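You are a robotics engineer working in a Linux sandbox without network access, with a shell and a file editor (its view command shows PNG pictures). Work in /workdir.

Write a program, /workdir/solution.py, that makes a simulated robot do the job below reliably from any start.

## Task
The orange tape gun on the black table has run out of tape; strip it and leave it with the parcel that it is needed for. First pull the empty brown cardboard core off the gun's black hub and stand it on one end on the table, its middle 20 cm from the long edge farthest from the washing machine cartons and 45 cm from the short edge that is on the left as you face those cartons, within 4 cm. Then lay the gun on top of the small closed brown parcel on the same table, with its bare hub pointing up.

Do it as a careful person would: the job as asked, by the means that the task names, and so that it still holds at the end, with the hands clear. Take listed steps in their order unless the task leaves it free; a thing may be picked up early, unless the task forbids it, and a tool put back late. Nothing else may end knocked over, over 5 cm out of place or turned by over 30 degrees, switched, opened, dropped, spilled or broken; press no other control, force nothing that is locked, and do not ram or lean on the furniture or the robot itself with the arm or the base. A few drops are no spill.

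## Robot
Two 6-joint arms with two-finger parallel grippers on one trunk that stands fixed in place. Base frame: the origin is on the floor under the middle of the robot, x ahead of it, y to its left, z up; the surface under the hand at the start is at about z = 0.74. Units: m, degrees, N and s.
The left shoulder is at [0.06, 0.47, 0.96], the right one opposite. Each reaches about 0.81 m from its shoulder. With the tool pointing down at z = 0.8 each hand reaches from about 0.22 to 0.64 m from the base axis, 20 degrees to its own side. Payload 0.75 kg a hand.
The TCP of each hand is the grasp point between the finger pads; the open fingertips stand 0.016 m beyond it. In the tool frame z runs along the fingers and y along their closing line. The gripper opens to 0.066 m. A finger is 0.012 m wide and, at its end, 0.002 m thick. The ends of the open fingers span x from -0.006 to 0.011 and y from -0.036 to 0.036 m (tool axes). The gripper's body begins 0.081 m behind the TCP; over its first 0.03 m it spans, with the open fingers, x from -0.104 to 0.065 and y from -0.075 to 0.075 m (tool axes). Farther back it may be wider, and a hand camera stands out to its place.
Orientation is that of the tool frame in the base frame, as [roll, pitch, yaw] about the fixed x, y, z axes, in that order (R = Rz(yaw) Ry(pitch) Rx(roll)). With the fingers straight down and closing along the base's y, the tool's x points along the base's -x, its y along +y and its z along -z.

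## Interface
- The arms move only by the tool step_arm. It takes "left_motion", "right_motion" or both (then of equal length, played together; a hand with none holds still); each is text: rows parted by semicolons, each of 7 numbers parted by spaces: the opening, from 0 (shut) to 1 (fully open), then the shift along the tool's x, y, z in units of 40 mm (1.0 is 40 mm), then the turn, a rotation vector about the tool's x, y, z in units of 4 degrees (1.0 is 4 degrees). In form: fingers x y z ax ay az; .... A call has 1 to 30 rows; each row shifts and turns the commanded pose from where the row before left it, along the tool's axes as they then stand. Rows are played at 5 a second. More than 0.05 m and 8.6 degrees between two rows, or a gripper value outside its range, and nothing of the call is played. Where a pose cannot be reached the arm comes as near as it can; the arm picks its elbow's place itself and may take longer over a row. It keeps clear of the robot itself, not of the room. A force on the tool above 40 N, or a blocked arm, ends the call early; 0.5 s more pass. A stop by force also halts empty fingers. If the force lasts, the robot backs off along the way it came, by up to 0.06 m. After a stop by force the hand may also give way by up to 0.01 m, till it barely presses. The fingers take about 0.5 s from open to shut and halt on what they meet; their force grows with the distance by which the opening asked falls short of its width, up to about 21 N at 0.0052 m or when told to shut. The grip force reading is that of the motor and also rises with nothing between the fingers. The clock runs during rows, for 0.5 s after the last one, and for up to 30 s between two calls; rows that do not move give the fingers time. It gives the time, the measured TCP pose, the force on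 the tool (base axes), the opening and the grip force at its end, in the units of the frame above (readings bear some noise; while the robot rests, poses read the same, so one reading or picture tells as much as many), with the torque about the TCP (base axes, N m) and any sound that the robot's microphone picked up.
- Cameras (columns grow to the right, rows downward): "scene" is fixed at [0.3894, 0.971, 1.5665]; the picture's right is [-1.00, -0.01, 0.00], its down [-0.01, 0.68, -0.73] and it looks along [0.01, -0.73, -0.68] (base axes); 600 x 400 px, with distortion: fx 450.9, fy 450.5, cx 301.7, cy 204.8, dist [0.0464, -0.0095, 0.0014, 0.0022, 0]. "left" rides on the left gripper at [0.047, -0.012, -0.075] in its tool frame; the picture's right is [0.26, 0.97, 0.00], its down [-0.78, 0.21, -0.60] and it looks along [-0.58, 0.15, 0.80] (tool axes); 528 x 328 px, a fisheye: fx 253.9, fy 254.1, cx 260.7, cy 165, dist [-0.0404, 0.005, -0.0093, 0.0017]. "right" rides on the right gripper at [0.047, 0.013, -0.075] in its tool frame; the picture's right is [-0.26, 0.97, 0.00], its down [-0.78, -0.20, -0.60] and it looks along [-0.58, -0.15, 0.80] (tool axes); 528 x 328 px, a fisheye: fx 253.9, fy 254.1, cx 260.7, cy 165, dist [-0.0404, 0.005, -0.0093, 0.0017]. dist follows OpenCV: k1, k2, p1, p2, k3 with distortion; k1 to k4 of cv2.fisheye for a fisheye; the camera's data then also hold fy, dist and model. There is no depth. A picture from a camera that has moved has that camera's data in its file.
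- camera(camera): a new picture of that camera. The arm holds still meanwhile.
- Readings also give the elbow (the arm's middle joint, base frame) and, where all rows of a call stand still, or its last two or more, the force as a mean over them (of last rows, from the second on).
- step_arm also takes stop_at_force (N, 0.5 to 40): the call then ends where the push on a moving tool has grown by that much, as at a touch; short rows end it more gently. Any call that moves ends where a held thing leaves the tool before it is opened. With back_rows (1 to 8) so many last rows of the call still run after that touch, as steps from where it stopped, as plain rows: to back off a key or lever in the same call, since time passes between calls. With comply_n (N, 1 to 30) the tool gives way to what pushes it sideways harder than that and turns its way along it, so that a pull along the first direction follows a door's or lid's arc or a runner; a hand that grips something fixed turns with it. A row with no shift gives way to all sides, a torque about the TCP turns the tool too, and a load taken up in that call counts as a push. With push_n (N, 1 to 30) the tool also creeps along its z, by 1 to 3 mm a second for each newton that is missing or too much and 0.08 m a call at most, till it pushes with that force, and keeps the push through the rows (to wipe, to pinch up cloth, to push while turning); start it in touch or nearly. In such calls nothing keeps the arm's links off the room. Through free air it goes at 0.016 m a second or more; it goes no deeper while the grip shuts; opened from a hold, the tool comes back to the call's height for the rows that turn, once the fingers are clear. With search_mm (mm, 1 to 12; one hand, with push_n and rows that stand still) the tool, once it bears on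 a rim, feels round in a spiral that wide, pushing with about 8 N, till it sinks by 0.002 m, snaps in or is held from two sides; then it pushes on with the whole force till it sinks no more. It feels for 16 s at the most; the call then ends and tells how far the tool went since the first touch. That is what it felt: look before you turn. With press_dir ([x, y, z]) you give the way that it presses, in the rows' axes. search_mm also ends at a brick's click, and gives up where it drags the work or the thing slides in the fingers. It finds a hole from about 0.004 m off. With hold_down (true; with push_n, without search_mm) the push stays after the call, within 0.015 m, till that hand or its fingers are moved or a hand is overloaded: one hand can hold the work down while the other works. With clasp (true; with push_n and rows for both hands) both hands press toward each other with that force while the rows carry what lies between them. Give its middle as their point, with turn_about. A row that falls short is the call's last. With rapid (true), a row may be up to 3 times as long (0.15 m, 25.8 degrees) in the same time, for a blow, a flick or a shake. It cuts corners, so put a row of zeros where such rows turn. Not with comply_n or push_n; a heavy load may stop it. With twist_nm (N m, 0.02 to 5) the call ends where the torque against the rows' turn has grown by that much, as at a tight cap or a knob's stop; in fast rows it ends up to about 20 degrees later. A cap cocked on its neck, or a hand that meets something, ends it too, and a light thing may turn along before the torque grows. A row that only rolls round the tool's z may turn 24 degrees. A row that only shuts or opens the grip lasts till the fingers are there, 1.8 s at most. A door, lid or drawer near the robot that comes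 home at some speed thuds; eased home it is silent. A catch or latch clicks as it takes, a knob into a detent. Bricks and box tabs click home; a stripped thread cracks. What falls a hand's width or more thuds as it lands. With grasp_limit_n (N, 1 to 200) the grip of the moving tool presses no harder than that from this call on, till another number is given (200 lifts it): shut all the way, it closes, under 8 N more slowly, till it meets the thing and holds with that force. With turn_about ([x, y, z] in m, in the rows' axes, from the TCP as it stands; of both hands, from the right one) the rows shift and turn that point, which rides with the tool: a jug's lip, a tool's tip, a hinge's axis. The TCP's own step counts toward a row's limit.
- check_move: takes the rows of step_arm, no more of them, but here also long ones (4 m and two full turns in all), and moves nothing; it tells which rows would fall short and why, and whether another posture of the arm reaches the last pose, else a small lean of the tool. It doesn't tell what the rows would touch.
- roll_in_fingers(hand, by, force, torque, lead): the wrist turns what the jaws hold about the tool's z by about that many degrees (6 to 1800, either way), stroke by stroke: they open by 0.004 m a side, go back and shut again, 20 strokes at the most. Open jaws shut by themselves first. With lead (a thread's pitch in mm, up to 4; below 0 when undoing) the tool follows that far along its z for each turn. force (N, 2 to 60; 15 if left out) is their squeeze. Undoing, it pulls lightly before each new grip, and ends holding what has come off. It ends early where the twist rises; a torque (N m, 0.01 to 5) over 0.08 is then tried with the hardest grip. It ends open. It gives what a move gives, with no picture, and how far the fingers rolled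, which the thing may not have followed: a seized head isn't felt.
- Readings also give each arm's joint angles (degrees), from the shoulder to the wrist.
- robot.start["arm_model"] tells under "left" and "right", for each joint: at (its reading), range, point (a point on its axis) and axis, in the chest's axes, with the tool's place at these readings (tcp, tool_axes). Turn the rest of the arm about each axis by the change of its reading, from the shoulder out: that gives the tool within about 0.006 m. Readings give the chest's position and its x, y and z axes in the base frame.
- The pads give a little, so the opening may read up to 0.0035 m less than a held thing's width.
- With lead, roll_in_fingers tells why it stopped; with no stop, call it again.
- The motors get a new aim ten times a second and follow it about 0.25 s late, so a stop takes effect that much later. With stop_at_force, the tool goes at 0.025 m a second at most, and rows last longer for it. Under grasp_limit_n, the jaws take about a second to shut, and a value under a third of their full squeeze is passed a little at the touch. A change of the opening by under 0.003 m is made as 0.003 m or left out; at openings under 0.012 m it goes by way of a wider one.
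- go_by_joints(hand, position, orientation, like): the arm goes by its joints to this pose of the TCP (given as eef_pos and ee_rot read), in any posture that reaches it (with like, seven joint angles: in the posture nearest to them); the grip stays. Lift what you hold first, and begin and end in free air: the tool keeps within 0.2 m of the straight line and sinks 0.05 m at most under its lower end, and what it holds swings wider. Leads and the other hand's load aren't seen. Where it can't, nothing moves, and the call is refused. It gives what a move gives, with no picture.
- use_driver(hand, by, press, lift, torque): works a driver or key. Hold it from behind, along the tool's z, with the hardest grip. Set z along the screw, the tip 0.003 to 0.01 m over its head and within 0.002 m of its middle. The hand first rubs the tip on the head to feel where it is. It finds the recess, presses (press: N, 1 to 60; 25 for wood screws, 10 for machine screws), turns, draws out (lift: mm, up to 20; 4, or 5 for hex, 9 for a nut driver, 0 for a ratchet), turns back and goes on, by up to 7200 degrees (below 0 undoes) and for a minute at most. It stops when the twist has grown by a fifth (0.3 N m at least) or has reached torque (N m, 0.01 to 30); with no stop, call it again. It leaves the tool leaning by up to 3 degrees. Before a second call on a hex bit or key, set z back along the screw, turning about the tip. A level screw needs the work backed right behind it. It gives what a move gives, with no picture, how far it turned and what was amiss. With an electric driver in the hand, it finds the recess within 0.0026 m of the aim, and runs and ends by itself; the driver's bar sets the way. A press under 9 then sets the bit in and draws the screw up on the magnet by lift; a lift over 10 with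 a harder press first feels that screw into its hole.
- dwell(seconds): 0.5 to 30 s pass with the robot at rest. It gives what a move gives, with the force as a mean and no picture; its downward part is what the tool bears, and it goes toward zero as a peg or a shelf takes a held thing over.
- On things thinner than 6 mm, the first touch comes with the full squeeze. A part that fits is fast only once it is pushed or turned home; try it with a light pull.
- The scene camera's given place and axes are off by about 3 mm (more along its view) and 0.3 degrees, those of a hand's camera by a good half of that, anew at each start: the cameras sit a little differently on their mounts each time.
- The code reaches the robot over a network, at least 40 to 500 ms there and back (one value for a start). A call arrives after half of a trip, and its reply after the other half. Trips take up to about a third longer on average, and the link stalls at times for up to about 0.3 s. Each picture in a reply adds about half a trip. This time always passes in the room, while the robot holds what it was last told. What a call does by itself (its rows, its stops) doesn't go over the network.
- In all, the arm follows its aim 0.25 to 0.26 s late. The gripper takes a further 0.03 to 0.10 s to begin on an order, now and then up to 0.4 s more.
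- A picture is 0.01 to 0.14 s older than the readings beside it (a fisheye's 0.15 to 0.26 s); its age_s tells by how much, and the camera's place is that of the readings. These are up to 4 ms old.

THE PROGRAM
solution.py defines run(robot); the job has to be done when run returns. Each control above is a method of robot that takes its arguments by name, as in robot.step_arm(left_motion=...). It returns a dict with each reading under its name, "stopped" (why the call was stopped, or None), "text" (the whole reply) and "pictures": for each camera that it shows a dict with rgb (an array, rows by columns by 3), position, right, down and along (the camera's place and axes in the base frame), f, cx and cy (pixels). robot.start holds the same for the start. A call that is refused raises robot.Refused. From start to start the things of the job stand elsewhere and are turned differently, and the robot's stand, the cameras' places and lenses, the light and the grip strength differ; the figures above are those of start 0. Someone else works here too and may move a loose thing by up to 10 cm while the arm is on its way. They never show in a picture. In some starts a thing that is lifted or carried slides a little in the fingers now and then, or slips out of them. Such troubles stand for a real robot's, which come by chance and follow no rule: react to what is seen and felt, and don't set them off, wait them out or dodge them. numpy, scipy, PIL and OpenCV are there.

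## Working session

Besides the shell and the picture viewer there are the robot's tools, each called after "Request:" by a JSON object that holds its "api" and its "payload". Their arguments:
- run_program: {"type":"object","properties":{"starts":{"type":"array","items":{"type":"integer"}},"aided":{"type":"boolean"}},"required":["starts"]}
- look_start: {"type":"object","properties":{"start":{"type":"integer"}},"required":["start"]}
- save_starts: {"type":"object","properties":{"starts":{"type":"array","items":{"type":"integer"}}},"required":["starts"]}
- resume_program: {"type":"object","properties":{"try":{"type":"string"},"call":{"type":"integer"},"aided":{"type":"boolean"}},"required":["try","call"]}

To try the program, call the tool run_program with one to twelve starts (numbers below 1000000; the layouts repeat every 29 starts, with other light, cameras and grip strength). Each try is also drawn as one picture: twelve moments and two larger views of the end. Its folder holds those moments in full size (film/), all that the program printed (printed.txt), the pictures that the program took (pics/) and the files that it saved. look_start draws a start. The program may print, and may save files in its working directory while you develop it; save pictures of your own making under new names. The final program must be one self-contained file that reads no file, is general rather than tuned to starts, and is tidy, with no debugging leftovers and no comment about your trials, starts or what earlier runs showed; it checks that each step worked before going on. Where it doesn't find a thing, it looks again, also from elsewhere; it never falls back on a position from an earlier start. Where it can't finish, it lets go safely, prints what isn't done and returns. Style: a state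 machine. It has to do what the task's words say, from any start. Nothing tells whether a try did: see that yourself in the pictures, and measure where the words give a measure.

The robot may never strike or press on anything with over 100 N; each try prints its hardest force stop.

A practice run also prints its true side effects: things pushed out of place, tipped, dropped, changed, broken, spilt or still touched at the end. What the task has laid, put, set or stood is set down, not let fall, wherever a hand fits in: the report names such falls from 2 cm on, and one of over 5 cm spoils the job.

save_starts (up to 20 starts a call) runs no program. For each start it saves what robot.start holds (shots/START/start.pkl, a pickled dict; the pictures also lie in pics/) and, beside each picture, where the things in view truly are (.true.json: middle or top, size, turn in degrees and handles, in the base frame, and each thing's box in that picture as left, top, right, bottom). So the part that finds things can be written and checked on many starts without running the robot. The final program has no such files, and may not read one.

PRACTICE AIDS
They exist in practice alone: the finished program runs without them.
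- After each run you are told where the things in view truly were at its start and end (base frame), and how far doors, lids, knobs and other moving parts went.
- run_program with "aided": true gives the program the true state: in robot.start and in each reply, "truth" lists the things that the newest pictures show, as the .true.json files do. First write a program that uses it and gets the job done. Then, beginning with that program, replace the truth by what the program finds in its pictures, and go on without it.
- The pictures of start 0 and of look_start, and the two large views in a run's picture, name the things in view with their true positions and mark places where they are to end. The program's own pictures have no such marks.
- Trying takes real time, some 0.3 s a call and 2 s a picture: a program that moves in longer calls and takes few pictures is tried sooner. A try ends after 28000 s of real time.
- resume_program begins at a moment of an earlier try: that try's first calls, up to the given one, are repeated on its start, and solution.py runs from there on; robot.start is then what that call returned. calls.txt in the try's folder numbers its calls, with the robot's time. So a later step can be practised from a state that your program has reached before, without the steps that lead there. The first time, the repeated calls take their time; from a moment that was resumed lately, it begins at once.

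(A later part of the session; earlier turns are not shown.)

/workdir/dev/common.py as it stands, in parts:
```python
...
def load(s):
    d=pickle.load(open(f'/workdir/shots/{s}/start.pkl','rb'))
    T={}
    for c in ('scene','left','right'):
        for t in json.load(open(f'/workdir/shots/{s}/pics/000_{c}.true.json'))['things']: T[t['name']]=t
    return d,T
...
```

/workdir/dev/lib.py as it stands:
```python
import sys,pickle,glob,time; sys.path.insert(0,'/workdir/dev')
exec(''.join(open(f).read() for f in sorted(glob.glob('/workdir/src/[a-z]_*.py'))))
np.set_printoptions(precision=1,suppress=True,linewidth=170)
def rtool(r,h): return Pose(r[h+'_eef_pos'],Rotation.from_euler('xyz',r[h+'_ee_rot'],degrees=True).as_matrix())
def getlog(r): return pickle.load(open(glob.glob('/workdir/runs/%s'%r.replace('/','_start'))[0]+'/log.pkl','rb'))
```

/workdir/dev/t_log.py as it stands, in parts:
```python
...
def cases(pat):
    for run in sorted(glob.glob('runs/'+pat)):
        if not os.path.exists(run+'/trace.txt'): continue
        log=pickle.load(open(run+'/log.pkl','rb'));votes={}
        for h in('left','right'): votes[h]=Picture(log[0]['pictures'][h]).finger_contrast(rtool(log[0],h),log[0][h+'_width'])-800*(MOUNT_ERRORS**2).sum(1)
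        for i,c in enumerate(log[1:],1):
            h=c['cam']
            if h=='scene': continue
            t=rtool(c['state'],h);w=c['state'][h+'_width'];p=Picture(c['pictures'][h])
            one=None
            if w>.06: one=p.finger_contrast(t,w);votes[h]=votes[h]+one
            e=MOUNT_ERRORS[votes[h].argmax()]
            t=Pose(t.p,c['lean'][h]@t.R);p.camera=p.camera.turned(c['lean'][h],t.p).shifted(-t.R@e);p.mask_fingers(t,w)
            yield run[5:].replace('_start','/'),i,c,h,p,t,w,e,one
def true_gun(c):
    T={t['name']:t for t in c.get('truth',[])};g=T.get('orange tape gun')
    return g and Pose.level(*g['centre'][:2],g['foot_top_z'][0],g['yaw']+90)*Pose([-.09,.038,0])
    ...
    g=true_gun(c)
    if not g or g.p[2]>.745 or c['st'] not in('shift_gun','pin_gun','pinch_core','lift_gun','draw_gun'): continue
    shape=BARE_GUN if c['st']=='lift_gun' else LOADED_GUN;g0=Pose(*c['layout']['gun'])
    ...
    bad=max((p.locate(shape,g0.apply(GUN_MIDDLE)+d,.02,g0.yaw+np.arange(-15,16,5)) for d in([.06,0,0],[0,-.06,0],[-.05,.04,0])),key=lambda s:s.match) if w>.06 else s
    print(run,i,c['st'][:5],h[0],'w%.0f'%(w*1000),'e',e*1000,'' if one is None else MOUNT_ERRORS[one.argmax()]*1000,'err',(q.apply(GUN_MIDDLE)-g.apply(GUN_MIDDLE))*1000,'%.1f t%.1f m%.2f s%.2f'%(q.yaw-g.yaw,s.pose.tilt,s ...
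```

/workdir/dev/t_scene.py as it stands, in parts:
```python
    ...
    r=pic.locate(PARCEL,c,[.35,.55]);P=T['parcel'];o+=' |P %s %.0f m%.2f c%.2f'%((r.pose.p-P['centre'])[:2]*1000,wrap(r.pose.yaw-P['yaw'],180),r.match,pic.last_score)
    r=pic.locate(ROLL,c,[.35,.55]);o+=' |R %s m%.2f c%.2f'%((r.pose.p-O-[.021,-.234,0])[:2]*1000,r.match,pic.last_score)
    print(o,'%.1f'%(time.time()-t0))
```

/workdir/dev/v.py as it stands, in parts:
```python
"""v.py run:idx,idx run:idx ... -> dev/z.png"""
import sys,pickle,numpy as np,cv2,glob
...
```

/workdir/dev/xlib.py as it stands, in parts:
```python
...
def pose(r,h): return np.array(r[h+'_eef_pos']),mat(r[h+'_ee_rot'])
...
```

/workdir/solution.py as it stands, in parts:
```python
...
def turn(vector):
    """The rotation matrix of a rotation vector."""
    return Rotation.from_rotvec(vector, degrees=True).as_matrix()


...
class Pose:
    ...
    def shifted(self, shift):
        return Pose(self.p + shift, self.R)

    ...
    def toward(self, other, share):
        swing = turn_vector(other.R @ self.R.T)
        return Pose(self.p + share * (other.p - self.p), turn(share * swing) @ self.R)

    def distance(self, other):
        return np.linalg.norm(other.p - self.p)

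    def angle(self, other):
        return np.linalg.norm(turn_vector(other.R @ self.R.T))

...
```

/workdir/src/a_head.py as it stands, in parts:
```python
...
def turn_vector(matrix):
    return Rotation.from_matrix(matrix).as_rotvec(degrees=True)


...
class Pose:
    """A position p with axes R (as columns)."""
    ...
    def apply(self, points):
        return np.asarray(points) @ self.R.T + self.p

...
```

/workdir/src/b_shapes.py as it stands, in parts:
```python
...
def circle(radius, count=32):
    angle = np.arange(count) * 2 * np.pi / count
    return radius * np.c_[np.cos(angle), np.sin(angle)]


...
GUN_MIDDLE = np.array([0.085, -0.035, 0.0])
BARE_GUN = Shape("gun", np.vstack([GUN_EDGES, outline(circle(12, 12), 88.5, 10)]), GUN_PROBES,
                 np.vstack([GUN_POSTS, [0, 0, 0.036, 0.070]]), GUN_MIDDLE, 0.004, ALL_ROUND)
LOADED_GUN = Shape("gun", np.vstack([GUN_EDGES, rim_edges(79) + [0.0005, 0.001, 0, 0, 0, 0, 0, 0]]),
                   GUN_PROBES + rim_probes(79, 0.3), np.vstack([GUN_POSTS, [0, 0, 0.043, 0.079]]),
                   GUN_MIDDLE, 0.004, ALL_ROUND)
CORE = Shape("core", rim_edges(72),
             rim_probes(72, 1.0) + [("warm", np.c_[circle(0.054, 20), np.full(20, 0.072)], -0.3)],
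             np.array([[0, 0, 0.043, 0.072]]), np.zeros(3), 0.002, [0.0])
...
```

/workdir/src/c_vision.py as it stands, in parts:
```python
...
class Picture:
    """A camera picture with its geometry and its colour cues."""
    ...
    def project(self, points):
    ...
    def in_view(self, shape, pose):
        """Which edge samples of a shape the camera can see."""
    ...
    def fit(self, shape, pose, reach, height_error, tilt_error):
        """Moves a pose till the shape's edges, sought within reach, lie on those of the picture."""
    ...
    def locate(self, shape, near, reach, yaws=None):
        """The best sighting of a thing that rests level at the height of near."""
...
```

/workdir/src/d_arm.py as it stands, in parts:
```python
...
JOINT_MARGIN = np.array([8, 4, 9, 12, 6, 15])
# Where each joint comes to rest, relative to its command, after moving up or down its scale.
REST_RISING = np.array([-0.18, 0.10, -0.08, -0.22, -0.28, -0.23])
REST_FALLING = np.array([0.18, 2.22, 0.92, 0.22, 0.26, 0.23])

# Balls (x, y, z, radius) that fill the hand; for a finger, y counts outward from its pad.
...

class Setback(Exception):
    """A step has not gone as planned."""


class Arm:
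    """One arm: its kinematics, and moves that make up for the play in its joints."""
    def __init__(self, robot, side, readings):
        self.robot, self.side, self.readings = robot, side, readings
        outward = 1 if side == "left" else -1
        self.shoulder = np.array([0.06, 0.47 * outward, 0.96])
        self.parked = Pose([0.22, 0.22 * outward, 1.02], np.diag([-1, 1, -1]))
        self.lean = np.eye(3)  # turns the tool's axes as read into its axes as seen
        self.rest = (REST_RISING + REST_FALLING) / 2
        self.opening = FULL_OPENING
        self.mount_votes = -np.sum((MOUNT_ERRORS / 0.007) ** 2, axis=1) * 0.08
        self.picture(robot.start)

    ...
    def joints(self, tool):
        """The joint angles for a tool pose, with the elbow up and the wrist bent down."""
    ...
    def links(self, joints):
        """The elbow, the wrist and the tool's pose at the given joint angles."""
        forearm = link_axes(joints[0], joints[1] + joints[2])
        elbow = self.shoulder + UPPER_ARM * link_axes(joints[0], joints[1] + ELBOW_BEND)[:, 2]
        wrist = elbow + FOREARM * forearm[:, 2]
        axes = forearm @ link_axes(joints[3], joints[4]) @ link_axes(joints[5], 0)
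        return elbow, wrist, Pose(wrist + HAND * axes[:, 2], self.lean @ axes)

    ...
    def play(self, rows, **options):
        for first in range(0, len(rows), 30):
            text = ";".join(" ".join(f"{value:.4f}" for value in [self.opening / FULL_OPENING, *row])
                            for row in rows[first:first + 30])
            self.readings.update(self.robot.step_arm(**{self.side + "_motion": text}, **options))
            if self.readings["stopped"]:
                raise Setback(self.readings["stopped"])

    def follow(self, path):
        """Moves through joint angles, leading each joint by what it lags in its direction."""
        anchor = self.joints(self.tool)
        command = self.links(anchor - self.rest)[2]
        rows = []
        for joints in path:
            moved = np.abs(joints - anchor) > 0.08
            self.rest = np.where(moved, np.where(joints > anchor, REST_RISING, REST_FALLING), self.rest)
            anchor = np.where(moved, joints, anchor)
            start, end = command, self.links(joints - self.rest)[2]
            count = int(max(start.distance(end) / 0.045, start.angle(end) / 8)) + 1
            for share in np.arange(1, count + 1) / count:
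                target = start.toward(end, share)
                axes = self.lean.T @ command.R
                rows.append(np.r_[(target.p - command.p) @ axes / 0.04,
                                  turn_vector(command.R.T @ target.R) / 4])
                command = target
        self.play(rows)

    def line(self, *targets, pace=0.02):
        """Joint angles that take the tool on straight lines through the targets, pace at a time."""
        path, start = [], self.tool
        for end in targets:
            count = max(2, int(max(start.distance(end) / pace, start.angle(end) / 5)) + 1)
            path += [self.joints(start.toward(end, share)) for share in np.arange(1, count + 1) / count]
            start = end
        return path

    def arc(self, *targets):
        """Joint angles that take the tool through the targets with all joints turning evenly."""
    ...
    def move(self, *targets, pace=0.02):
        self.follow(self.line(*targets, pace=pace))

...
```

```bash
cd /workdir; cat dev/fr2.py | head -40; python3 - <<'E'
import pickle
for n in ('Q','Q2','Q3'):
    Q=pickle.load(open('/workdir/dev/%s.pkl'%n,'rb'));print(n,type(Q),len(Q));print(str(Q[0] if isinstance(Q,list) else list(Q.items())[0])[:400])
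E
ls runs/005_start1
```

```text
import sys; sys.path.insert(0,'dev')
from fr import *
for run in sorted(glob.glob('runs/005*')):
    M,D=pickle.load(open(run+'/fr.pkl','rb'))
    for h in('left','right'):
        E=[];T=[]
        for C,r,k in D:
            if k=='go':continue
            q=np.array(r[h+'_joint angles']);qc=ik(M[h],*C[h],q);q=ik(M[h],*pose(r,h),q)
            p,R=fk(M[h],q);J=[]
            for i in(0,1,3,4,5,6):
                p1,R1=fk(M[h],q+np.eye(7)[i]*0.01);J.append(np.r_[p1-p,Rot.from_matrix(R1@R.T).as_rotvec()]/np.radians(.01))
            T.append(np.array(J)@np.r_[r[h+'_contact_force'],r[h+'_torque']]);E.append((q-qc)[[0,1,3,4,5,6]])
        E=np.array(E);T=np.array(T);o=[]
        for j in range(6):
            c=np.polyfit(T[:,j],E[:,j],1);o.append('%.2f %+.2f (%.2f)'%(c[0],c[1],np.std(E[:,j]-np.polyval(c,T[:,j]))))
        print(run[-6:],h,' | '.join(o))
Q <class 'list'> 6
{'position': array([ 0.39067369, -0.14008683,  0.96741174]), 'right': array([ 0.23500792,  0.97125901, -0.03704201]), 'down': array([ 0.77636314, -0.16447725,  0.60858546]), 'along': array([ 0.58496849, -0.17188737, -0.79263352]), 'f': 253.9, 'cx': 260.7, 'cy': 165.0, 'fy': 254.1, 'dist': array([-0.0404,  0.005 , -0.0093,  0.0017]), 'model': 'fisheye', 'age_s': 0.248, 'rgb': array([[[0, 0, 0],
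   
Q2 <class 'list'> 6
{'position': array([ 0.38859868, -0.14397269,  0.96356599]), 'right': array([ 0.2201539 ,  0.9753928 , -0.00927625]), 'down': array([ 0.76402538, -0.16635464,  0.62350628]), 'along': array([ 0.6065874 , -0.14446363, -0.78178212]), 'f': 253.9, 'cx': 260.7, 'cy': 165.0, 'fy': 254.1, 'dist': array([-0.0404,  0.005 , -0.0093,  0.0017]), 'model': 'fisheye', 'age_s': 0.248, 'rgb': array([[[0, 0, 0],
   
Q3 <class 'list'> 6
{'position': array([ 0.38836265, -0.1438463 ,  0.96356599]), 'right': array([ 0.23459939,  0.97201954, -0.00927625]), 'down': array([ 0.76147348, -0.17767046,  0.62350628]), 'along': array([ 0.60437757, -0.1534463 , -0.78178212]), 'f': 253.9, 'cx': 260.7, 'cy': 165.0, 'fy': 254.1, 'dist': array([-0.0404,  0.005 , -0.0093,  0.0017]), 'model': 'fisheye', 'age_s': 0.248, 'rgb': array([[[0, 0, 0],
   
calls.txt
film
film.png
fr.pkl
pics
printed.txt
solution.py
```

```bash
cd /workdir; cat > dev/fr3.py <<'E'
exec(open('dev/lib.py').read())
import os
class R0: pass
def mkarm(h):
    a=Arm.__new__(Arm);a.side=h;a.lean=np.eye(3);a.shoulder=np.array([.06,.47*(1 if h=='left' else -1),.96]);return a
def jac(a,q):
    t=a.links(q)[2];J=[]
    for i in range(6):
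        u=a.links(q+np.eye(6)[i]*.01)[2];J.append(np.r_[u.p-t.p,np.radians(turn_vector(u.R@t.R.T))]/np.radians(.01))
    return np.array(J)
def torques(a,r):
    q=a.joints(rtool(r,a.side));return q,jac(a,q)@np.r_[r[a.side+'_contact_force'],r[a.side+'_torque']]
if __name__=='__main__':
  np.set_printoptions(precision=2)
  for run in sorted(glob.glob('runs/005*')):
    M,D=pickle.load(open(run+'/fr.pkl','rb'))
    for h in('left','right'):
        a=mkarm(h);T=np.array([torques(a,r)[1] for C,r,k in D if k!='go'])
        print(run[5:],h,'lo',np.percentile(T,3,axis=0),'hi',np.percentile(T,97,axis=0))
  for run in sorted(glob.glob('runs/013*')):
    log=pickle.load(open(run+'/log.pkl','rb'))
    for i,c in enumerate(log[1:],1):
        if c['cam']!='scene' and 0.008<c['state'][c['cam']+'_width']<.017:
            q,t=torques(mkarm(c['cam']),c['state']);print(run[5:],i,c['cam'][0],q.round(),t,np.array(c['state'][c['cam']+'_contact_force']))
E
python3 dev/fr3.py | head -48; python3 dev/fr2.py
```

```text
005_start1 left lo [-0.9  -1.92 -4.99 -0.37 -3.61 -0.05] hi [1.02 3.24 5.43 0.48 3.37 0.08]
005_start1 right lo [-1.09 -2.1  -5.22 -0.42 -3.7  -0.1 ] hi [0.85 3.17 5.44 0.52 3.2  0.06]
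005_start4 left lo [-1.14 -2.01 -5.53 -0.42 -4.17 -0.07] hi [1.03 3.54 5.77 0.52 3.46 0.07]
005_start4 right lo [-0.98 -2.11 -4.99 -0.51 -3.62 -0.09] hi [1.   2.87 5.22 0.45 3.08 0.08]
005_start8 left lo [-0.99 -2.07 -5.47 -0.35 -3.72 -0.09] hi [1.03 3.75 5.59 0.55 3.36 0.07]
005_start8 right lo [-0.87 -2.2  -5.12 -0.37 -3.76 -0.09] hi [0.77 3.1  5.   0.37 3.02 0.06]
013_start10 5 r [ 28.  49.  61.  33.  61. -81.] [-3.02  2.25 -5.06 -0.08 -5.43 -0.05] [27.8 14.2 -9.7]
013_start10 6 r [ 43.  38.  80.  34.  47. -73.] [ 1.41  3.7   7.13 -0.98  3.46  0.03] [-15.2 -14.2  -3.1]
013_start10 13 l [-58.  35.  76.  -0.  69. -59.] [-0.09 -3.42 -3.21  0.02 -0.83  0.02] [ 2.9 -4.9  6.3]
013_start10 22 l [-45.  39.  88. -64.  29.  90.] [-0.65  7.54  4.92  1.02  0.08  0.06] [ -2.1   0.4 -12.6]
013_start10 23 l [-28.  40.  60.  19.  37. -28.] [ 0.42 -1.58 -2.06  0.2  -0.79 -0.03] [ 5.8 -2.2  3. ]
013_start11 5 r [ 21.  30.  92.   3.  58. -77.] [-0.27  2.5  -4.77 -0.06 -4.08 -0.  ] [ 20.7   7.6 -10.9]
013_start11 6 r [ 52.  30.  91.   2.  57. -60.] [-0.5   3.47  7.25 -0.23  3.39  0.01] [-10.8 -16.   -3.4]
013_start11 13 l [-71.  47.  55.   1.  77. -89.] [ 0.17 -2.35 -7.44  0.11 -5.67  0.04] [ 10.3 -28.8  -0.6]
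013_start11 22 l [-63.  45.  67.  -4.  40.   7.] [ 0.3   3.04 -4.74  0.06 -4.05  0.03] [ 14.1 -27.5 -10.1]
013_start11 31 l [-63.  49.  61. -10.  57.   9.] [-0.73 12.43  3.48  0.71 -2.17  0.27] [  5.2 -14.2 -25.1]
013_start12 5 r [ 23.  42.  72.  20.  61. -81.] [ 0.26  7.43  4.44 -0.66  0.54  0.05] [ -1.4  -0.2 -13.2]
013_start12 6 r [ 45.  29.  95.  15.  41. -46.] [-1.19 -0.05 -5.98  0.21 -3.54  0.04] [15.9 14.7 -4.5]
013_start12 13 l [-64.  39.  69.   1.  74. -92.] [-0.35 -3.28 -2.95 -0.22 -0.71 -0.07] [ 1.8 -5.4  6. ]
013_start13 4 r [ 37.  39.  72.   6.  51. -29.] [-0.45 -3.01 -2.45  0.06 -0.59  0.02] [3.2 1.5 5.3]
013_start13 13 r [ 33.  44.  69.  16.  56. -64.] [-1.58  2.39 -5.08 -0.21 -4.77 -0.02] [ 24.1  14.7 -10.1]
013_start13 14 r [ 46.  34.  87.  11.  43. -42.] [-0.9   3.3  -4.   -0.03 -3.35 -0.  ] [ 16.3  16.  -10.9]
013_start13 21 l [-61.  38.  71.   2.  71. -84.] [0.4  0.89 3.88 0.2  2.96 0.04] [-6.  12.   1.4]
013_start13 30 l [-46.  52.  63. -49.  51.  91.] [-0.14  6.97  3.26  1.27 -0.18  0.11] [  2.3  -3.  -11.7]
013_start13 31 l [-33.  41.  60.  24.  35. -32.] [ 0.39  0.47  0.89 -0.04  0.51  0.01] [-2.4  2.1 -0.7]
013_start14 5 r [ 28.  50.  58.  31.  64. -81.] [-1.27  6.11  0.83 -0.95 -2.01 -0.03] [ 11.6   5.8 -12.6]
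013_start14 6 r [ 43.  40.  79.  32.  47. -72.] [-2.36  3.36 -4.26  0.07 -4.01 -0.02] [ 19.6  16.9 -11.1]
013_start14 15 l [-62.  34.  79.   2.  65.  72.] [ 0.1  -0.57  0.99  0.07  0.78 -0.03] [-2.5  5.   1.6]
013_start15 5 r [ 25.  37.  84.  37.  55. -94.] [-2.3   4.01 -3.28 -0.18 -3.93 -0.06] [ 20.    8.7 -12.6]
013_start15 6 r [ 43.  39.  80.  34.  46. -74.] [ 1.24  3.71  6.9  -0.88  3.71  0.06] [-13.4 -13.3  -2.2]
013_start15 13 l [-61.  33.  80.   1.  67.  77.] [0.75 1.12 4.63 0.37 2.82 0.07] [-6.2 14.7  0.2]
013_start15 22 l [-46.  40.  81. -39.  37.  69.] [-0.31  6.95  3.42  0.7   0.31  0.04] [  1.7  -2.8 -12.2]
013_start15 23 l [-26.  23.  84.  27.  46. -50.] [-0.04 -0.3  -0.63 -0.04 -0.05 -0.07] [ 1.9 -1.1  1.3]
013_start16 5 r [ 24.  43.  71.  16.  62. -81.] [-1.28  2.01 -5.3  -0.11 -4.89 -0.02] [25.  11.1 -9.7]
013_start16 6 r [ 46.  36.  83.  12.  51. -57.] [-1.48  2.4  -4.84 -0.12 -3.98  0.01] [17.8 16.6 -9.8]
013_start16 23 l [-65.  42.  65.   0.  76.  71.] [0.99 1.36 5.27 0.5  4.08 0.04] [-6.5 18.1  1.6]
013_start16 32 l [-50.  46.  69. -33.  43.  58.] [-0.23  7.81  4.07  0.83  0.17  0.02] [  0.4  -1.8 -13.5]
013_start16 33 l [-20.  37.  60.  10.  53. -19.] [-0.65 -1.3  -1.18 -0.21 -0.21 -0.03] [ 2.3 -1.9  3. ]
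013_start17 5 r [ 28.  49.  62.  33.  59. -80.] [-0.55  7.42  2.52 -1.1  -0.95 -0.06] [  7.3   4.  -13.7]
013_start17 6 r [ 44.  36.  84.  35.  44. -73.] [-2.52  3.62 -3.86  0.11 -3.73  0.05] [ 18.1  15.8 -11.2]
013_start17 13 l [-59.  34.  78.  -4.  67. -62.] [-0.38  4.29  2.78  0.07  0.4   0.  ] [-1.2  0.6 -8.1]
013_start17 22 l [-48.  38.  85. -39.  30.  59.] [0.18 8.22 4.93 0.77 1.06 0.  ] [  1.   -0.2 -13.5]
013_start17 23 l [-24.  36.  60.   8.  50. -19.] [-0.04 -1.66 -1.82 -0.   -0.66 -0.03] [ 4.1 -1.8  3.4]
013_start5 5 r [ 27.  48.  63.  35.  59. -79.] [-0.41  7.37  3.36 -1.29 -0.27 -0.07] [  3.7   1.5 -12.9]
013_start5 6 r [ 41.  41.  76.  36.  49. -75.] [-2.24  4.09 -3.9  -0.11 -4.3  -0.13] [ 20.5  17.5 -12.3]
013_start5 13 l [-61.  35.  76.  -2.  68.  72.] [ 0.4   3.6   1.38  0.15 -0.25 -0.  ] [ 2.2 -2.4 -7. ]
013_start5 22 l [-44.  39.  90. -71.  26.  96.] [-0.26  7.19  3.12  0.75 -0.43  0.13] [  3.   -4.2 -13.1]
013_start5 23 l [-23.  41.  59.  20.  35. -30.] [-0.98 -1.12 -1.08 -0.19 -0.3  -0.1 ] [ 2.  -2.5  2.3]
start1 left 0.10 -0.01 (0.15) | -0.02 +1.43 (0.90) | 0.11 +0.40 (0.19) | 0.25 -0.02 (0.24) | -0.05 +0.02 (0.26) | 1.27 -0.01 (0.28)
start1 right 0.15 +0.02 (0.21) | -0.06 +1.38 (0.93) | 0.10 +0.39 (0.24) | -0.02 -0.08 (0.31) | -0.05 -0.02 (0.37) | 0.23 +0.03 (0.28)
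start4 left 0.16 -0.01 (0.14) | 0.00 +1.46 (0.98) | 0.10 +0.46 (0.26) | 0.28 -0.01 (0.26) | -0.04 -0.05 (0.30) | 2.79 +0.01 (0.34)
start4 right 0.19 +0.04 (0.18) | -0.03 +1.35 (0.93) | 0.13 +0.46 (0.28) | -0.03 -0.05 (0.28) | -0.07 -0.10 (0.31) | 2.20 +0.07 (0.34)
start8 left 0.13 -0.02 (0.14) | -0.04 +1.35 (0.86) | 0.12 +0.40 (0.18) | 0.28 +0.03 (0.30) | -0.06 +0.02 (0.29) | -0.67 -0.02 (0.29)
start8 right 0.05 +0.02 (0.15) | 0.10 +1.32 (1.02) | 0.10 +0.39 (0.21) | -0.09 -0.02 (0.28) | -0.05 -0.05 (0.31) | 1.24 +0.03 (0.28)
```

```bash
cd /workdir; cat > dev/ov.py <<'E'
"""ov.py run:idx ... overlay of the gun at the layout's pose before (blue) and after a fit (green)"""
exec(open('dev/t_log.py').read().split('if __name__')[0])
ims=[]
for a in sys.argv[1:]:
    r,sel=a.split(':');sel=[int(i) for i in sel.split(',')]
    for run,i,c,h,p,t,w,e,one in cases(r.replace('/','_start')):
        if i not in sel: continue
        shape=BARE_GUN if c['st'] in('lift_gun','lay_gun') else LOADED_GUN;g0=Pose(*c['layout']['gun'])
        if w>.06: s=p.locate(shape,g0.apply(GUN_MIDDLE),.035,g0.yaw+np.arange(-15,16,5))
        else: s=p.fit(shape,p.fit(shape,g0,.009,.012,1).pose,.004,.012,1)
        print(run,i,e*1000,g0.p*1000,s.pose.p*1000,true_gun(c).p*1000,'m%.2f s%.2f'%(s.match,s.seen))
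        im=c['pictures'][h]['rgb'][:,:,::-1]*(0.6+0.4*p.usable[...,None]);im=cv2.resize((255*(im/255.)**.75).astype(np.uint8),None,fx=1.5,fy=1.5)
        for pose,col in((g0,(255,200,0)),(s.pose,(0,255,0))):
            for u in p.project(pose.apply(shape.edges[p.in_view(shape,pose),:3])): cv2.circle(im,tuple(int(x) for x in (u+.5)*1.5),1,col,-1)
        ims.append(im)
while len(ims)%2: ims.append(ims[0]*0)
cv2.imwrite('dev/z.png',np.vstack([np.hstack(ims[i:i+2]) for i in range(0,len(ims),2)]))
E
python3 dev/ov.py 013/14:8,10 013/16:10,11
```

```text
013/14 8 [-0.8 -0.8  2.3] [328.6   4.6 738.8] [349.2  -8.  724.5] [327.4   6.1 740. ] m0.45 s0.28
013/14 10 [-0.8 -0.8  2.3] [328.6   4.7 738.8] [334.3  -3.2 744.3] [327.4   6.1 740. ] m0.76 s0.42
013/16 10 [ 0.8 -0.8  0.8] [313.4 -30.1 735.1] [298.4 -36.7 727.9] [307.1 -36.3 740. ] m0.88 s0.71
013/16 11 [ 0.8 -0.8  0.8] [295.4 -39.8 727.1] [298.4 -30.8 724.7] [307.1 -36.3 740. ] m0.31 s0.10
```

View /workdir/dev/z.png

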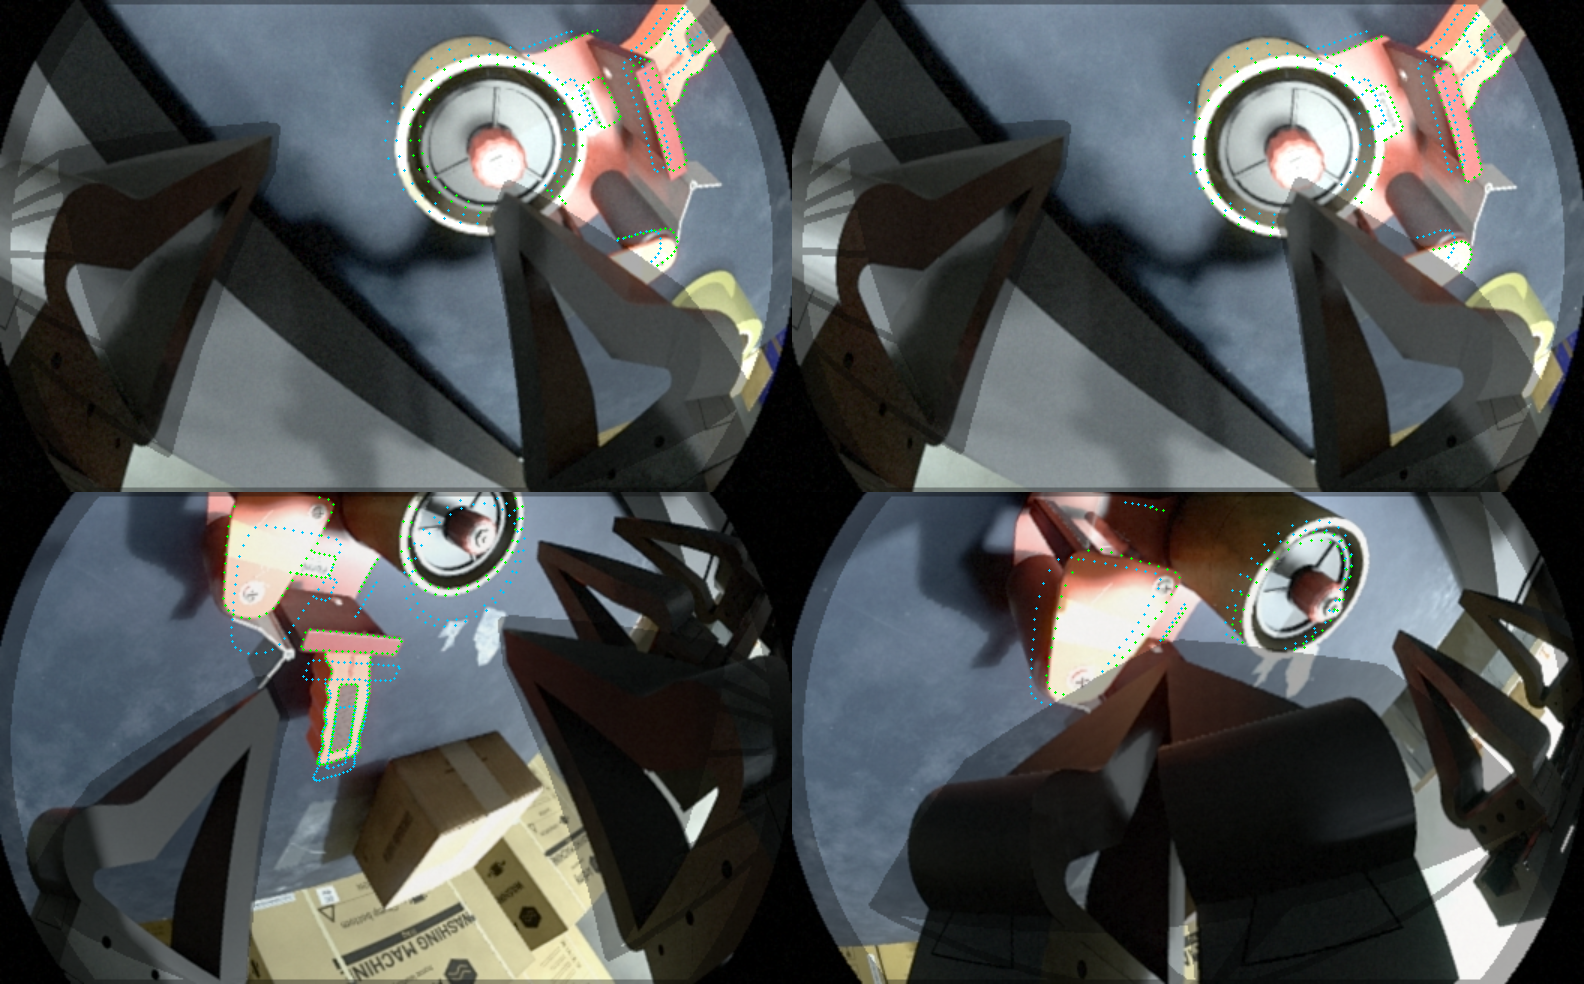

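```bash
cd /workdir; python3 - <<'E'
p='src/d_arm.py';s=open(p).read()
a=s.index('    def follow(self, path):');b=s.index('    def line(self')
s=s[:a]+'''    def stairs(self, path):
        """Where shoulder and elbow would bind, lets the one that lifts the hand move first."""
        eased = [self.joints(self.tool)]
        for joints in path:
            if binds(joints, joints - eased[-1]):
                lifted = np.r_[joints[0], np.minimum(eased[-1], joints)[1:3], joints[3:]]
                _, wrist, tool = self.links(joints)
                eased += [self.joints(tool.shifted(self.links(lifted)[1] - wrist))] * 2 + [joints]
            eased.append(joints)
        return eased[1:]

    def follow(self, path):
        """Moves through joint angles, leading each joint by what it lags in its direction."""
        anchor = self.joints(self.tool)
        command = self.links(anchor - REST_MIDDLE + self.heading * LAG)[2]
        rows = []
        for joints in path:
            step = np.where(np.abs(joints - anchor) > 0.08, joints - anchor, 0)
            anchor = anchor + step
            self.heading = np.where(step, np.sign(step), self.heading)
            if binds(joints, self.heading) and step[1:3].any():
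                self.heading[1:3] = np.sign(step[1:3])
            start, end = command, self.links(joints - REST_MIDDLE + self.heading * LAG)[2]
            count = int(max(start.distance(end) / 0.045, start.angle(end) / 8, abs(step[2]) / 2.5)) + 1
            for share in np.arange(1, count + 1) / count:
                target = start.toward(end, share)
                axes = self.lean.T @ command.R
                rows.append(np.r_[(target.p - command.p) @ axes / 0.04,
                                  turn_vector(command.R.T @ target.R) / 4])
                command = target
        self.play(rows)

'''+s[b:]
s=s.replace('''# Where each joint comes to rest, relative to its command, after moving up or down its scale.
REST_RISING = np.array([-0.18, 0.10, -0.08, -0.22, -0.28, -0.23])
REST_FALLING = np.array([0.18, 2.22, 0.92, 0.22, 0.26, 0.23])
''','''# A joint comes to rest short of its command by its lag, counted from a sagging middle.
REST_MIDDLE = np.array([0.0, 1.16, 0.42, 0.0, 0.0, 0.0])
LAG = np.array([0.18, 1.06, 0.50, 0.22, 0.27, 0.23])
''')
s=s.replace('''        self.rest = (REST_RISING + REST_FALLING) / 2
''','''        self.heading = np.zeros(6)  # the way that each joint has last moved
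''')
s=s.replace('''class Setback''','''def binds(joints, step):
    """Whether the friction of shoulder and elbow adds up to nearly the force that stops a move."""
    return step[1] * step[2] < 0 and joints[2] < (76 if step[2] > 0 else 56)


class Setback''')
s=s.replace("        self.follow(self.line(*targets, pace=pace))","        self.follow(self.stairs(self.line(*targets, pace=pace)))")
open(p,'w').write(s)
E
cat src/[a-d]_*.py > solution.py; cat >> solution.py <<'E'

def run(robot):
    np.set_printoptions(precision=1,suppress=True,linewidth=170)
    rd=dict(robot.start);a=Arm(robot,'left',rd);b=Arm(robot,'right',rd)
    b.follow(b.arc(b.parked))
    def at(r,z=0.99): return Pose(np.r_[a.shoulder[:2]+r*turn([0,0,-30])[:2,0],z],turn([0,0,-30])@np.diag([-1,1,-1]))
    a.follow(a.arc(at(.35)))
    for name,st,pace in(('stairs',1,.02),('stairs slow',1,.01),('plain',0,.02)):
        for r in(.48,.51,.53,.54):
            for tgt in(at(r),at(.35)):
                t=rd['time'];s=''
                try:
                    path=a.line(tgt,pace=pace);a.follow(a.stairs(path) if st else path)
                except Setback as e:
                    s='STOP '+str(e)[8:20]
                print(name,'q3 %.0f'%a.joints(tgt)[2],'got %.0f'%a.joints(a.tool)[2],(a.tool.p-tgt.p)*1000,np.array(rd['left_contact_force']),'%.0fs'%(rd['time']-t),s)
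                if s:
                    for _ in range(3):
                        try: a.move(tgt,pace=.01);break
                        except Setback: pass
E
python3 -c "import solution"
```

```text
(no output)
```

Request:
{"api": "run_program", "payload": {"starts": [13,6], "aided": true}}

```text
start 13: the program ran to its end; ended at 185 s after 35 calls; force stops 0; side effects: none; picture: runs/014_start13/film.png
truly, at the start (base frame, m): empty tape core middle [0.547, -0.127, 0.783], turned 60.0 degrees; packing table top [0.655, 0.0, 0.74], turned -90.0 degrees; orange tape gun middle [0.637, -0.166, 0.782], turned -90.0 degrees; parcel middle [0.675, 0.108, 0.8], turned 177.0 degrees; orange gun brake knob middle [0.547, -0.128, 0.823], turned to 0.0 degrees (shut 0.0, open 180.0); orange gun hub middle [0.547, -0.129, 0.777], turned to -0.0 degrees (shut 0.0, open 360.0); orange gun wiper middle [0.546, -0.247, 0.782], turned to 0.0 degrees (shut -20.0, open 50.0); orange gun roller middle [0.611, -0.226, 0.782], turned to -0.0 degrees (shut 0.0, open 360.0); orange gun tape guide middle [0.638, -0.208, 0.786], turned to -0.2 degrees (shut 0.0, open 38.0); clear tape roll middle [0.568, -0.362, 0.776], turned -165.0 degrees
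truly, at the end (base frame, m): empty tape core middle [0.547, -0.127, 0.783], turned 60.0 degrees; packing table top [0.655, 0.0, 0.74], turned -90.0 degrees; orange tape gun middle [0.637, -0.166, 0.782], turned -90.0 degrees; parcel middle [0.675, 0.108, 0.8], turned 177.0 degrees; orange gun brake knob middle [0.547, -0.128, 0.823], turned to 0.0 degrees (shut 0.0, open 180.0); orange gun wiper middle [0.546, -0.247, 0.782], turned to 0.0 degrees (shut -20.0, open 50.0); orange gun hub middle [0.547, -0.129, 0.777], turned to -0.0 degrees (shut 0.0, open 360.0)
truly, parts that move: orange gun brake knob turns from 0 (shut) to 180 (open) degrees: 0 at the start, 0 to 0 on the way, 0 at the end; orange gun hub turns from 0 (shut) to 360 (open) degrees: -0 at the start, -0 to -0 on the way, -0 at the end; orange gun wiper turns from -20 (shut) to 50 (open) degrees: 0 at the start, 0 to 0 on the way, 0 at the end; orange gun roller turns from 0 (shut) to 360 (open) degrees: -0 at the start, -0 to -0 on the way, -0 at the end; orange gun tape guide turns from 0 (shut) to 38 (open) degrees: -0.2 at the start, -0.2 to -0.2 on the way, -0.2 at the end
stairs q3 68 got 69 [ 1.   3.5 -5. ] [-15.5  10.   -5.3] 4s 
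stairs q3 104 got 103 [-0.  -2.6  4. ] [12.6 -5.9  3. ] 5s 
stairs q3 57 got 57 [ 1.1  1.3 -6.7] [-18.5  10.5  -5.7] 5s 
stairs q3 104 got 104 [-1.3 -2.4  4.4] [11.5 -7.6  3.5] 7s 
stairs q3 46 got 47 [ 1.3  1.6 -8. ] [-20.4  11.1  -5.9] 9s 
stairs q3 104 got 104 [-0.8 -0.8  5.4] [13.4 -5.4  3.2] 10s 
stairs q3 40 got 40 [-0.3  0.6 -7.1] [-15.6   7.9  -3.2] 9s 
stairs q3 104 got 104 [ 0.7 -2.   4.8] [11.6 -7.   4. ] 11s 
stairs slow q3 68 got 69 [-0.7  2.  -5.3] [-16.5   9.6  -5.7] 5s 
stairs slow q3 104 got 104 [-0.3 -1.8  4.1] [11.6 -7.6  2.8] 6s 
stairs slow q3 57 got 57 [-0.1  1.5 -5.5] [-17.6  11.5  -6.4] 6s 
stairs slow q3 104 got 104 [ 0.1 -0.9  3.3] [11.1 -7.2  3.2] 10s 
stairs slow q3 46 got 47 [-1.  -3.1 -5.1] [-1.3  1.4  4.2] 9s 
stairs slow q3 104 got 104 [-0.3  3.7  4.4] [12.  -7.8  2.9] 12s 
stairs slow q3 40 got 40 [-1.1 -1.4 -6.9] [-18.9  12.3  -5.1] 11s 
stairs slow q3 104 got 104 [1.3 1.1 4.9] [11.2 -6.6  1.9] 13s 
plain q3 68 got 69 [-1.2 -0.8 -5.3] [-15.8   9.2  -4.3] 4s 
plain q3 104 got 104 [ 0.3 -0.4  2.8] [13.1 -8.1  2.8] 4s 
plain q3 57 got 57 [ 0.4  0.5 -3. ] [-17.3  11.1  -6.8] 5s 
plain q3 104 got 104 [-0.9  0.1  3.7] [11.1 -7.5  2.9] 5s 
plain q3 46 got 46 [ 2.6  2.9 -5.4] [-21.3  12.4  -7.1] 6s 
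plain q3 104 got 103 [-0.1 -3.1  5.2] [13.1 -6.2  2.5] 6s 
plain q3 40 got 42 [ 1.3  3.5 -7.8] [-22.8  12.9  -8.2] 7s 
plain q3 104 got 103 [-0.7 -1.5  5.2] [12.5 -6.2  1.9] 6s

start 6: the program ran to its end; ended at 187 s after 36 calls; force stops 0; side effects: none; picture: runs/014_start6/film.png
truly, at the start (base frame, m): empty tape core middle [0.397, -0.227, 0.783], turned 60.0 degrees; packing table top [0.505, -0.1, 0.74], turned -90.0 degrees; orange tape gun middle [0.487, -0.266, 0.782], turned -90.0 degrees; parcel middle [0.602, 0.019, 0.8], turned -12.0 degrees; orange gun brake knob middle [0.397, -0.228, 0.823], turned to 0.0 degrees (shut 0.0, open 180.0); orange gun hub middle [0.397, -0.229, 0.777], turned to -0.0 degrees (shut 0.0, open 360.0); orange gun wiper middle [0.396, -0.346, 0.782], turned to 0.0 degrees (shut -20.0, open 50.0); orange gun roller middle [0.461, -0.326, 0.782], turned to -0.0 degrees (shut 0.0, open 360.0); orange gun tape guide middle [0.488, -0.308, 0.786], turned to -0.2 degrees (shut 0.0, open 38.0); clear tape roll middle [0.418, -0.462, 0.776], turned -165.0 degrees
truly, at the end (base frame, m): empty tape core middle [0.397, -0.227, 0.783], turned 60.0 degrees; packing table top [0.505, -0.1, 0.74], turned -90.0 degrees; orange tape gun middle [0.487, -0.266, 0.782], turned -90.0 degrees; parcel middle [0.602, 0.019, 0.8], turned -12.0 degrees; orange gun brake knob middle [0.397, -0.228, 0.823], turned to 0.0 degrees (shut 0.0, open 180.0); orange gun hub middle [0.397, -0.229, 0.777], turned to -0.0 degrees (shut 0.0, open 360.0); orange gun wiper middle [0.396, -0.346, 0.782], turned to 0.0 degrees (shut -20.0, open 50.0); orange gun roller middle [0.461, -0.326, 0.782], turned to -0.0 degrees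 (shut 0.0, open 360.0); orange gun tape guide middle [0.488, -0.308, 0.786], turned to -0.2 degrees (shut 0.0, open 38.0); clear tape roll middle [0.418, -0.462, 0.776], turned -165.0 degrees
truly, parts that move: orange gun brake knob turns from 0 (shut) to 180 (open) degrees: 0 at the start, 0 to 0 on the way, 0 at the end; orange gun hub turns from 0 (shut) to 360 (open) degrees: -0 at the start, -0 to -0 on the way, -0 at the end; orange gun wiper turns from -20 (shut) to 50 (open) degrees: 0 at the start, 0 to 0 on the way, 0 at the end; orange gun roller turns from 0 (shut) to 360 (open) degrees: -0 at the start, -0 to -0 on the way, -0 at the end; orange gun tape guide turns from 0 (shut) to 38 (open) degrees: -0.2 at the start, -0.2 to -0.2 on the way, -0.2 at the end
stairs q3 68 got 69 [-0.7  0.6 -5.5] [-15.4   9.4  -5.2] 4s 
stairs q3 104 got 104 [ 0.6 -0.2  2.7] [11.2 -7.   2. ] 5s 
stairs q3 57 got 56 [ 0.  -0.9 -4.1] [-19.7  10.8  -6.5] 5s 
stairs q3 104 got 104 [0.1 0.5 2.2] [11.5 -7.5  2.7] 8s 
stairs q3 46 got 47 [ 1.5  1.7 -4.1] [-2.9  0.6  4.1] 9s 
stairs q3 104 got 104 [-0.3  0.5  3.9] [12.3 -6.4  2.3] 9s 
stairs q3 40 got 39 [ 0.  -1.7 -6.8] [-22.2  12.9  -5.6] 9s 
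stairs q3 104 got 104 [0.8 2.1 5.6] [13.  -7.6  3.3] 11s 
stairs slow q3 68 got 69 [-2.4 -2.6 -6.4] [-15.4   8.9  -4.1] 5s 
stairs slow q3 104 got 103 [ 1.2 -0.4  2.8] [12.3 -7.8  2.8] 6s 
stairs slow q3 57 got 57 [-0.3  1.8 -3.9] [-19.2  10.3  -6.6] 6s 
stairs slow q3 104 got 104 [-1.5 -3.4  3.2] [12.3 -7.8  3.1] 10s 
stairs slow q3 46 got 48 [ 0.7  4.9 -9.4] [-16.1   9.1  -3.6] 9s 
stairs slow q3 104 got 104 [-1.3 -2.   5.1] [13.3 -6.5  2.9] 12s 
stairs slow q3 40 got 41 [ 1.9  1.7 -4.7] [-7.1  3.7  1.5] 11s 
stairs slow q3 104 got 104 [-0.9 -1.3  3.9] [12.  -6.5  3. ] 14s 
plain q3 68 got 68 [ 0.7  1.  -2.8] [-16.5   8.9  -4.5] 4s 
plain q3 104 got 104 [0.4 0.7 2.9] [12.8 -5.9  2.6] 4s 
plain q3 57 got 57 [-1.3 -1.8 -5.1] [-19.5  11.3  -6. ] 5s 
plain q3 104 got 104 [0.8 2.  2.5] [11.8 -7.9  2.2] 5s 
plain q3 46 got 47 [-2.1 -2.4 -6.5] [-21.9  12.1  -7.1] 6s 
plain q3 104 got 103 [1.8 1.4 5.5] [11.9 -8.2  2.7] 6s 
plain q3 40 got 41 [-1.7 -3.  -5.7] [-23.7  12.1  -8.3] 7s 
plain q3 104 got 104 [2.1 1.6 3.2] [12.7 -5.9  3.4] 7s
```

```bash
cd /workdir; cat src/[a-d]_*.py > solution.py; cat >> solution.py <<'E'

def run(robot):
    np.set_printoptions(precision=0,suppress=True,linewidth=170)
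    rd=dict(robot.start);a=Arm(robot,'left',rd);b=Arm(robot,'right',rd)
    b.follow(b.arc(b.parked))
    def at(r,z=0.81): return Pose(np.r_[a.shoulder[:2]+r*turn([0,0,-5])[:2,0],z],turn([0,0,-5])@np.diag([-1,1,-1]))
    a.follow(a.arc(at(.40,.95)));a.move(at(.4))
    for name,st,pace in(('stairs',1,.02),('plain',0,.02),('slow',0,.004)):
        for r in(.56,.575,.588):
            o=''
            for tgt in(at(r),at(.5)):
                s=''
                try:
                    path=a.line(tgt,pace=pace);a.follow(a.stairs(path) if st else path)
                except Setback as e:
                    s='STOP '+str(e)[8:20]
                o+=' | q3 %.0f got %.0f %s F%.0f %s'%(a.joints(tgt)[2],a.joints(a.tool)[2],(a.tool.p-tgt.p)*1000,np.linalg.norm(rd['left_contact_force']),s)
                if s:
                    for _ in range(3):
                        try: a.move(tgt,pace=.01);break
                        except Setback: o+=' again'
            print(name,o)
E
python3 -c "import solution"
```

```text
(no output)
```

Request:
{"api": "run_program", "payload": {"starts": [6], "aided": true}}

```text
start 6: the program ran to its end; ended at 100 s after 22 calls; force stops 0; side effects: none; picture: runs/015_start6/film.png
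truly, at the start (base frame, m): empty tape core middle [0.397, -0.227, 0.783], turned 60.0 degrees; packing table top [0.505, -0.1, 0.74], turned -90.0 degrees; orange tape gun middle [0.487, -0.266, 0.782], turned -90.0 degrees; parcel middle [0.602, 0.019, 0.8], turned -12.0 degrees; orange gun brake knob middle [0.397, -0.228, 0.823], turned to 0.0 degrees (shut 0.0, open 180.0); orange gun hub middle [0.397, -0.229, 0.777], turned to -0.0 degrees (shut 0.0, open 360.0); orange gun wiper middle [0.396, -0.346, 0.782], turned to 0.0 degrees (shut -20.0, open 50.0); orange gun roller middle [0.461, -0.326, 0.782], turned to -0.0 degrees (shut 0.0, open 360.0); orange gun tape guide middle [0.488, -0.308, 0.786], turned to -0.2 degrees (shut 0.0, open 38.0); clear tape roll middle [0.418, -0.462, 0.776], turned -165.0 degrees
truly, at the end (base frame, m): empty tape core middle [0.397, -0.227, 0.783], turned 60.0 degrees; packing table top [0.505, -0.1, 0.74], turned -90.0 degrees; orange tape gun middle [0.487, -0.266, 0.782], turned -90.0 degrees; parcel middle [0.602, 0.019, 0.8], turned -12.0 degrees; orange gun brake knob middle [0.397, -0.228, 0.823], turned to 0.0 degrees (shut 0.0, open 180.0); orange gun hub middle [0.397, -0.229, 0.777], turned to -0.0 degrees (shut 0.0, open 360.0); orange gun wiper middle [0.396, -0.346, 0.782], turned to 0.0 degrees (shut -20.0, open 50.0); orange gun roller middle [0.461, -0.326, 0.782], turned to -0.0 degrees (shut 0.0, open 360.0); orange gun tape guide middle [0.488, -0.308, 0.786], turned to -0.2 degrees (shut 0.0, open 38.0); clear tape roll middle [0.418, -0.462, 0.776], turned -165.0 degrees
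truly, parts that move: orange gun brake knob turns from 0 (shut) to 180 (open) degrees: 0 at the start, 0 to 0 on the way, 0 at the end; orange gun hub turns from 0 (shut) to 360 (open) degrees: -0 at the start, -0 to -0 on the way, -0 at the end; orange gun wiper turns from -20 (shut) to 50 (open) degrees: 0 at the start, 0 to 0 on the way, 0 at the end; orange gun roller turns from 0 (shut) to 360 (open) degrees: -0 at the start, -0 to -0 on the way, -0 at the end; orange gun tape guide turns from 0 (shut) to 38 (open) degrees: -0.2 at the start, -0.2 to -0.2 on the way, -0.2 at the end
stairs  | q3 55 got 55 [-1. -2. -5.] F22  | q3 79 got 80 [-0.  2.  0.] F20 
stairs  | q3 47 got 47 [ 1. -1.  4.] F7  | q3 79 got 79 [-2. -0. -3.] F20 
stairs  | q3 38 got 38 [-1. -0. -1.] F21  | q3 79 got 79 [2. 0. 0.] F21 
plain  | q3 55 got 56 [-1. -0.  2.] F24  | q3 79 got 79 [ 1. -0. -2.] F19 
plain  | q3 47 got 47 [-1. -2.  1.] F26  | q3 79 got 79 [ 1.  4. -2.] F21 
plain  | q3 38 got 39 [-0. -1.  3.] F29  | q3 79 got 80 [-1.  0. -1.] F21 
slow  | q3 55 got 55 [ 1. -1.  1.] F24  | q3 79 got 79 [-1.  2. -2.] F20 
slow  | q3 47 got 47 [1. 1. 3.] F25  | q3 79 got 79 [-0.  1. -1.] F21 
slow  | q3 38 got 37 [ 1. -2.  1.] F30  | q3 79 got 79 [-0.  3. -1.] F20
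```

```bash
cd /workdir; cat > dev/zc.py <<'E'
exec(open('dev/lib.py').read())
ims=[]
for run in sorted(glob.glob('runs/013_*')):
    log=pickle.load(open(run+'/log.pkl','rb'))
    cs=[c for c in log[1:] if c['cam']=='scene' and c['st']=='survey' and any(t['name']=='empty tape core' and t['centre'][2]<.778 for t in c['truth'])]
    if not cs: continue
    c=cs[0];p=Picture(c['pictures']['scene']);t=[t for t in c['truth'] if t['name']=='empty tape core'][0]
    s=p.locate(CORE,[*t['centre'][:2],.74],.03);u=p.project(s.pose.apply([0,0,.045])).astype(int)
    im=cv2.resize(np.pad(c['pictures']['scene']['rgb'],((40,40),(40,40),(0,0)))[u[1]+8:u[1]+72,u[0]+8:u[0]+72,::-1],None,fx=4,fy=4,interpolation=cv2.INTER_CUBIC);im=(255*(im/255.)**.7).astype(np.uint8)
    cv2.putText(im,'%s m%.2f'%(run[14:],s.match),(5,20),0,.6,(0,255,255),2);ims.append(im)
cv2.imwrite('dev/z.png',np.vstack([np.hstack(ims[i:i+6]) for i in(0,6)]))
E
python3 dev/zc.py
```

```text
(no output)
```

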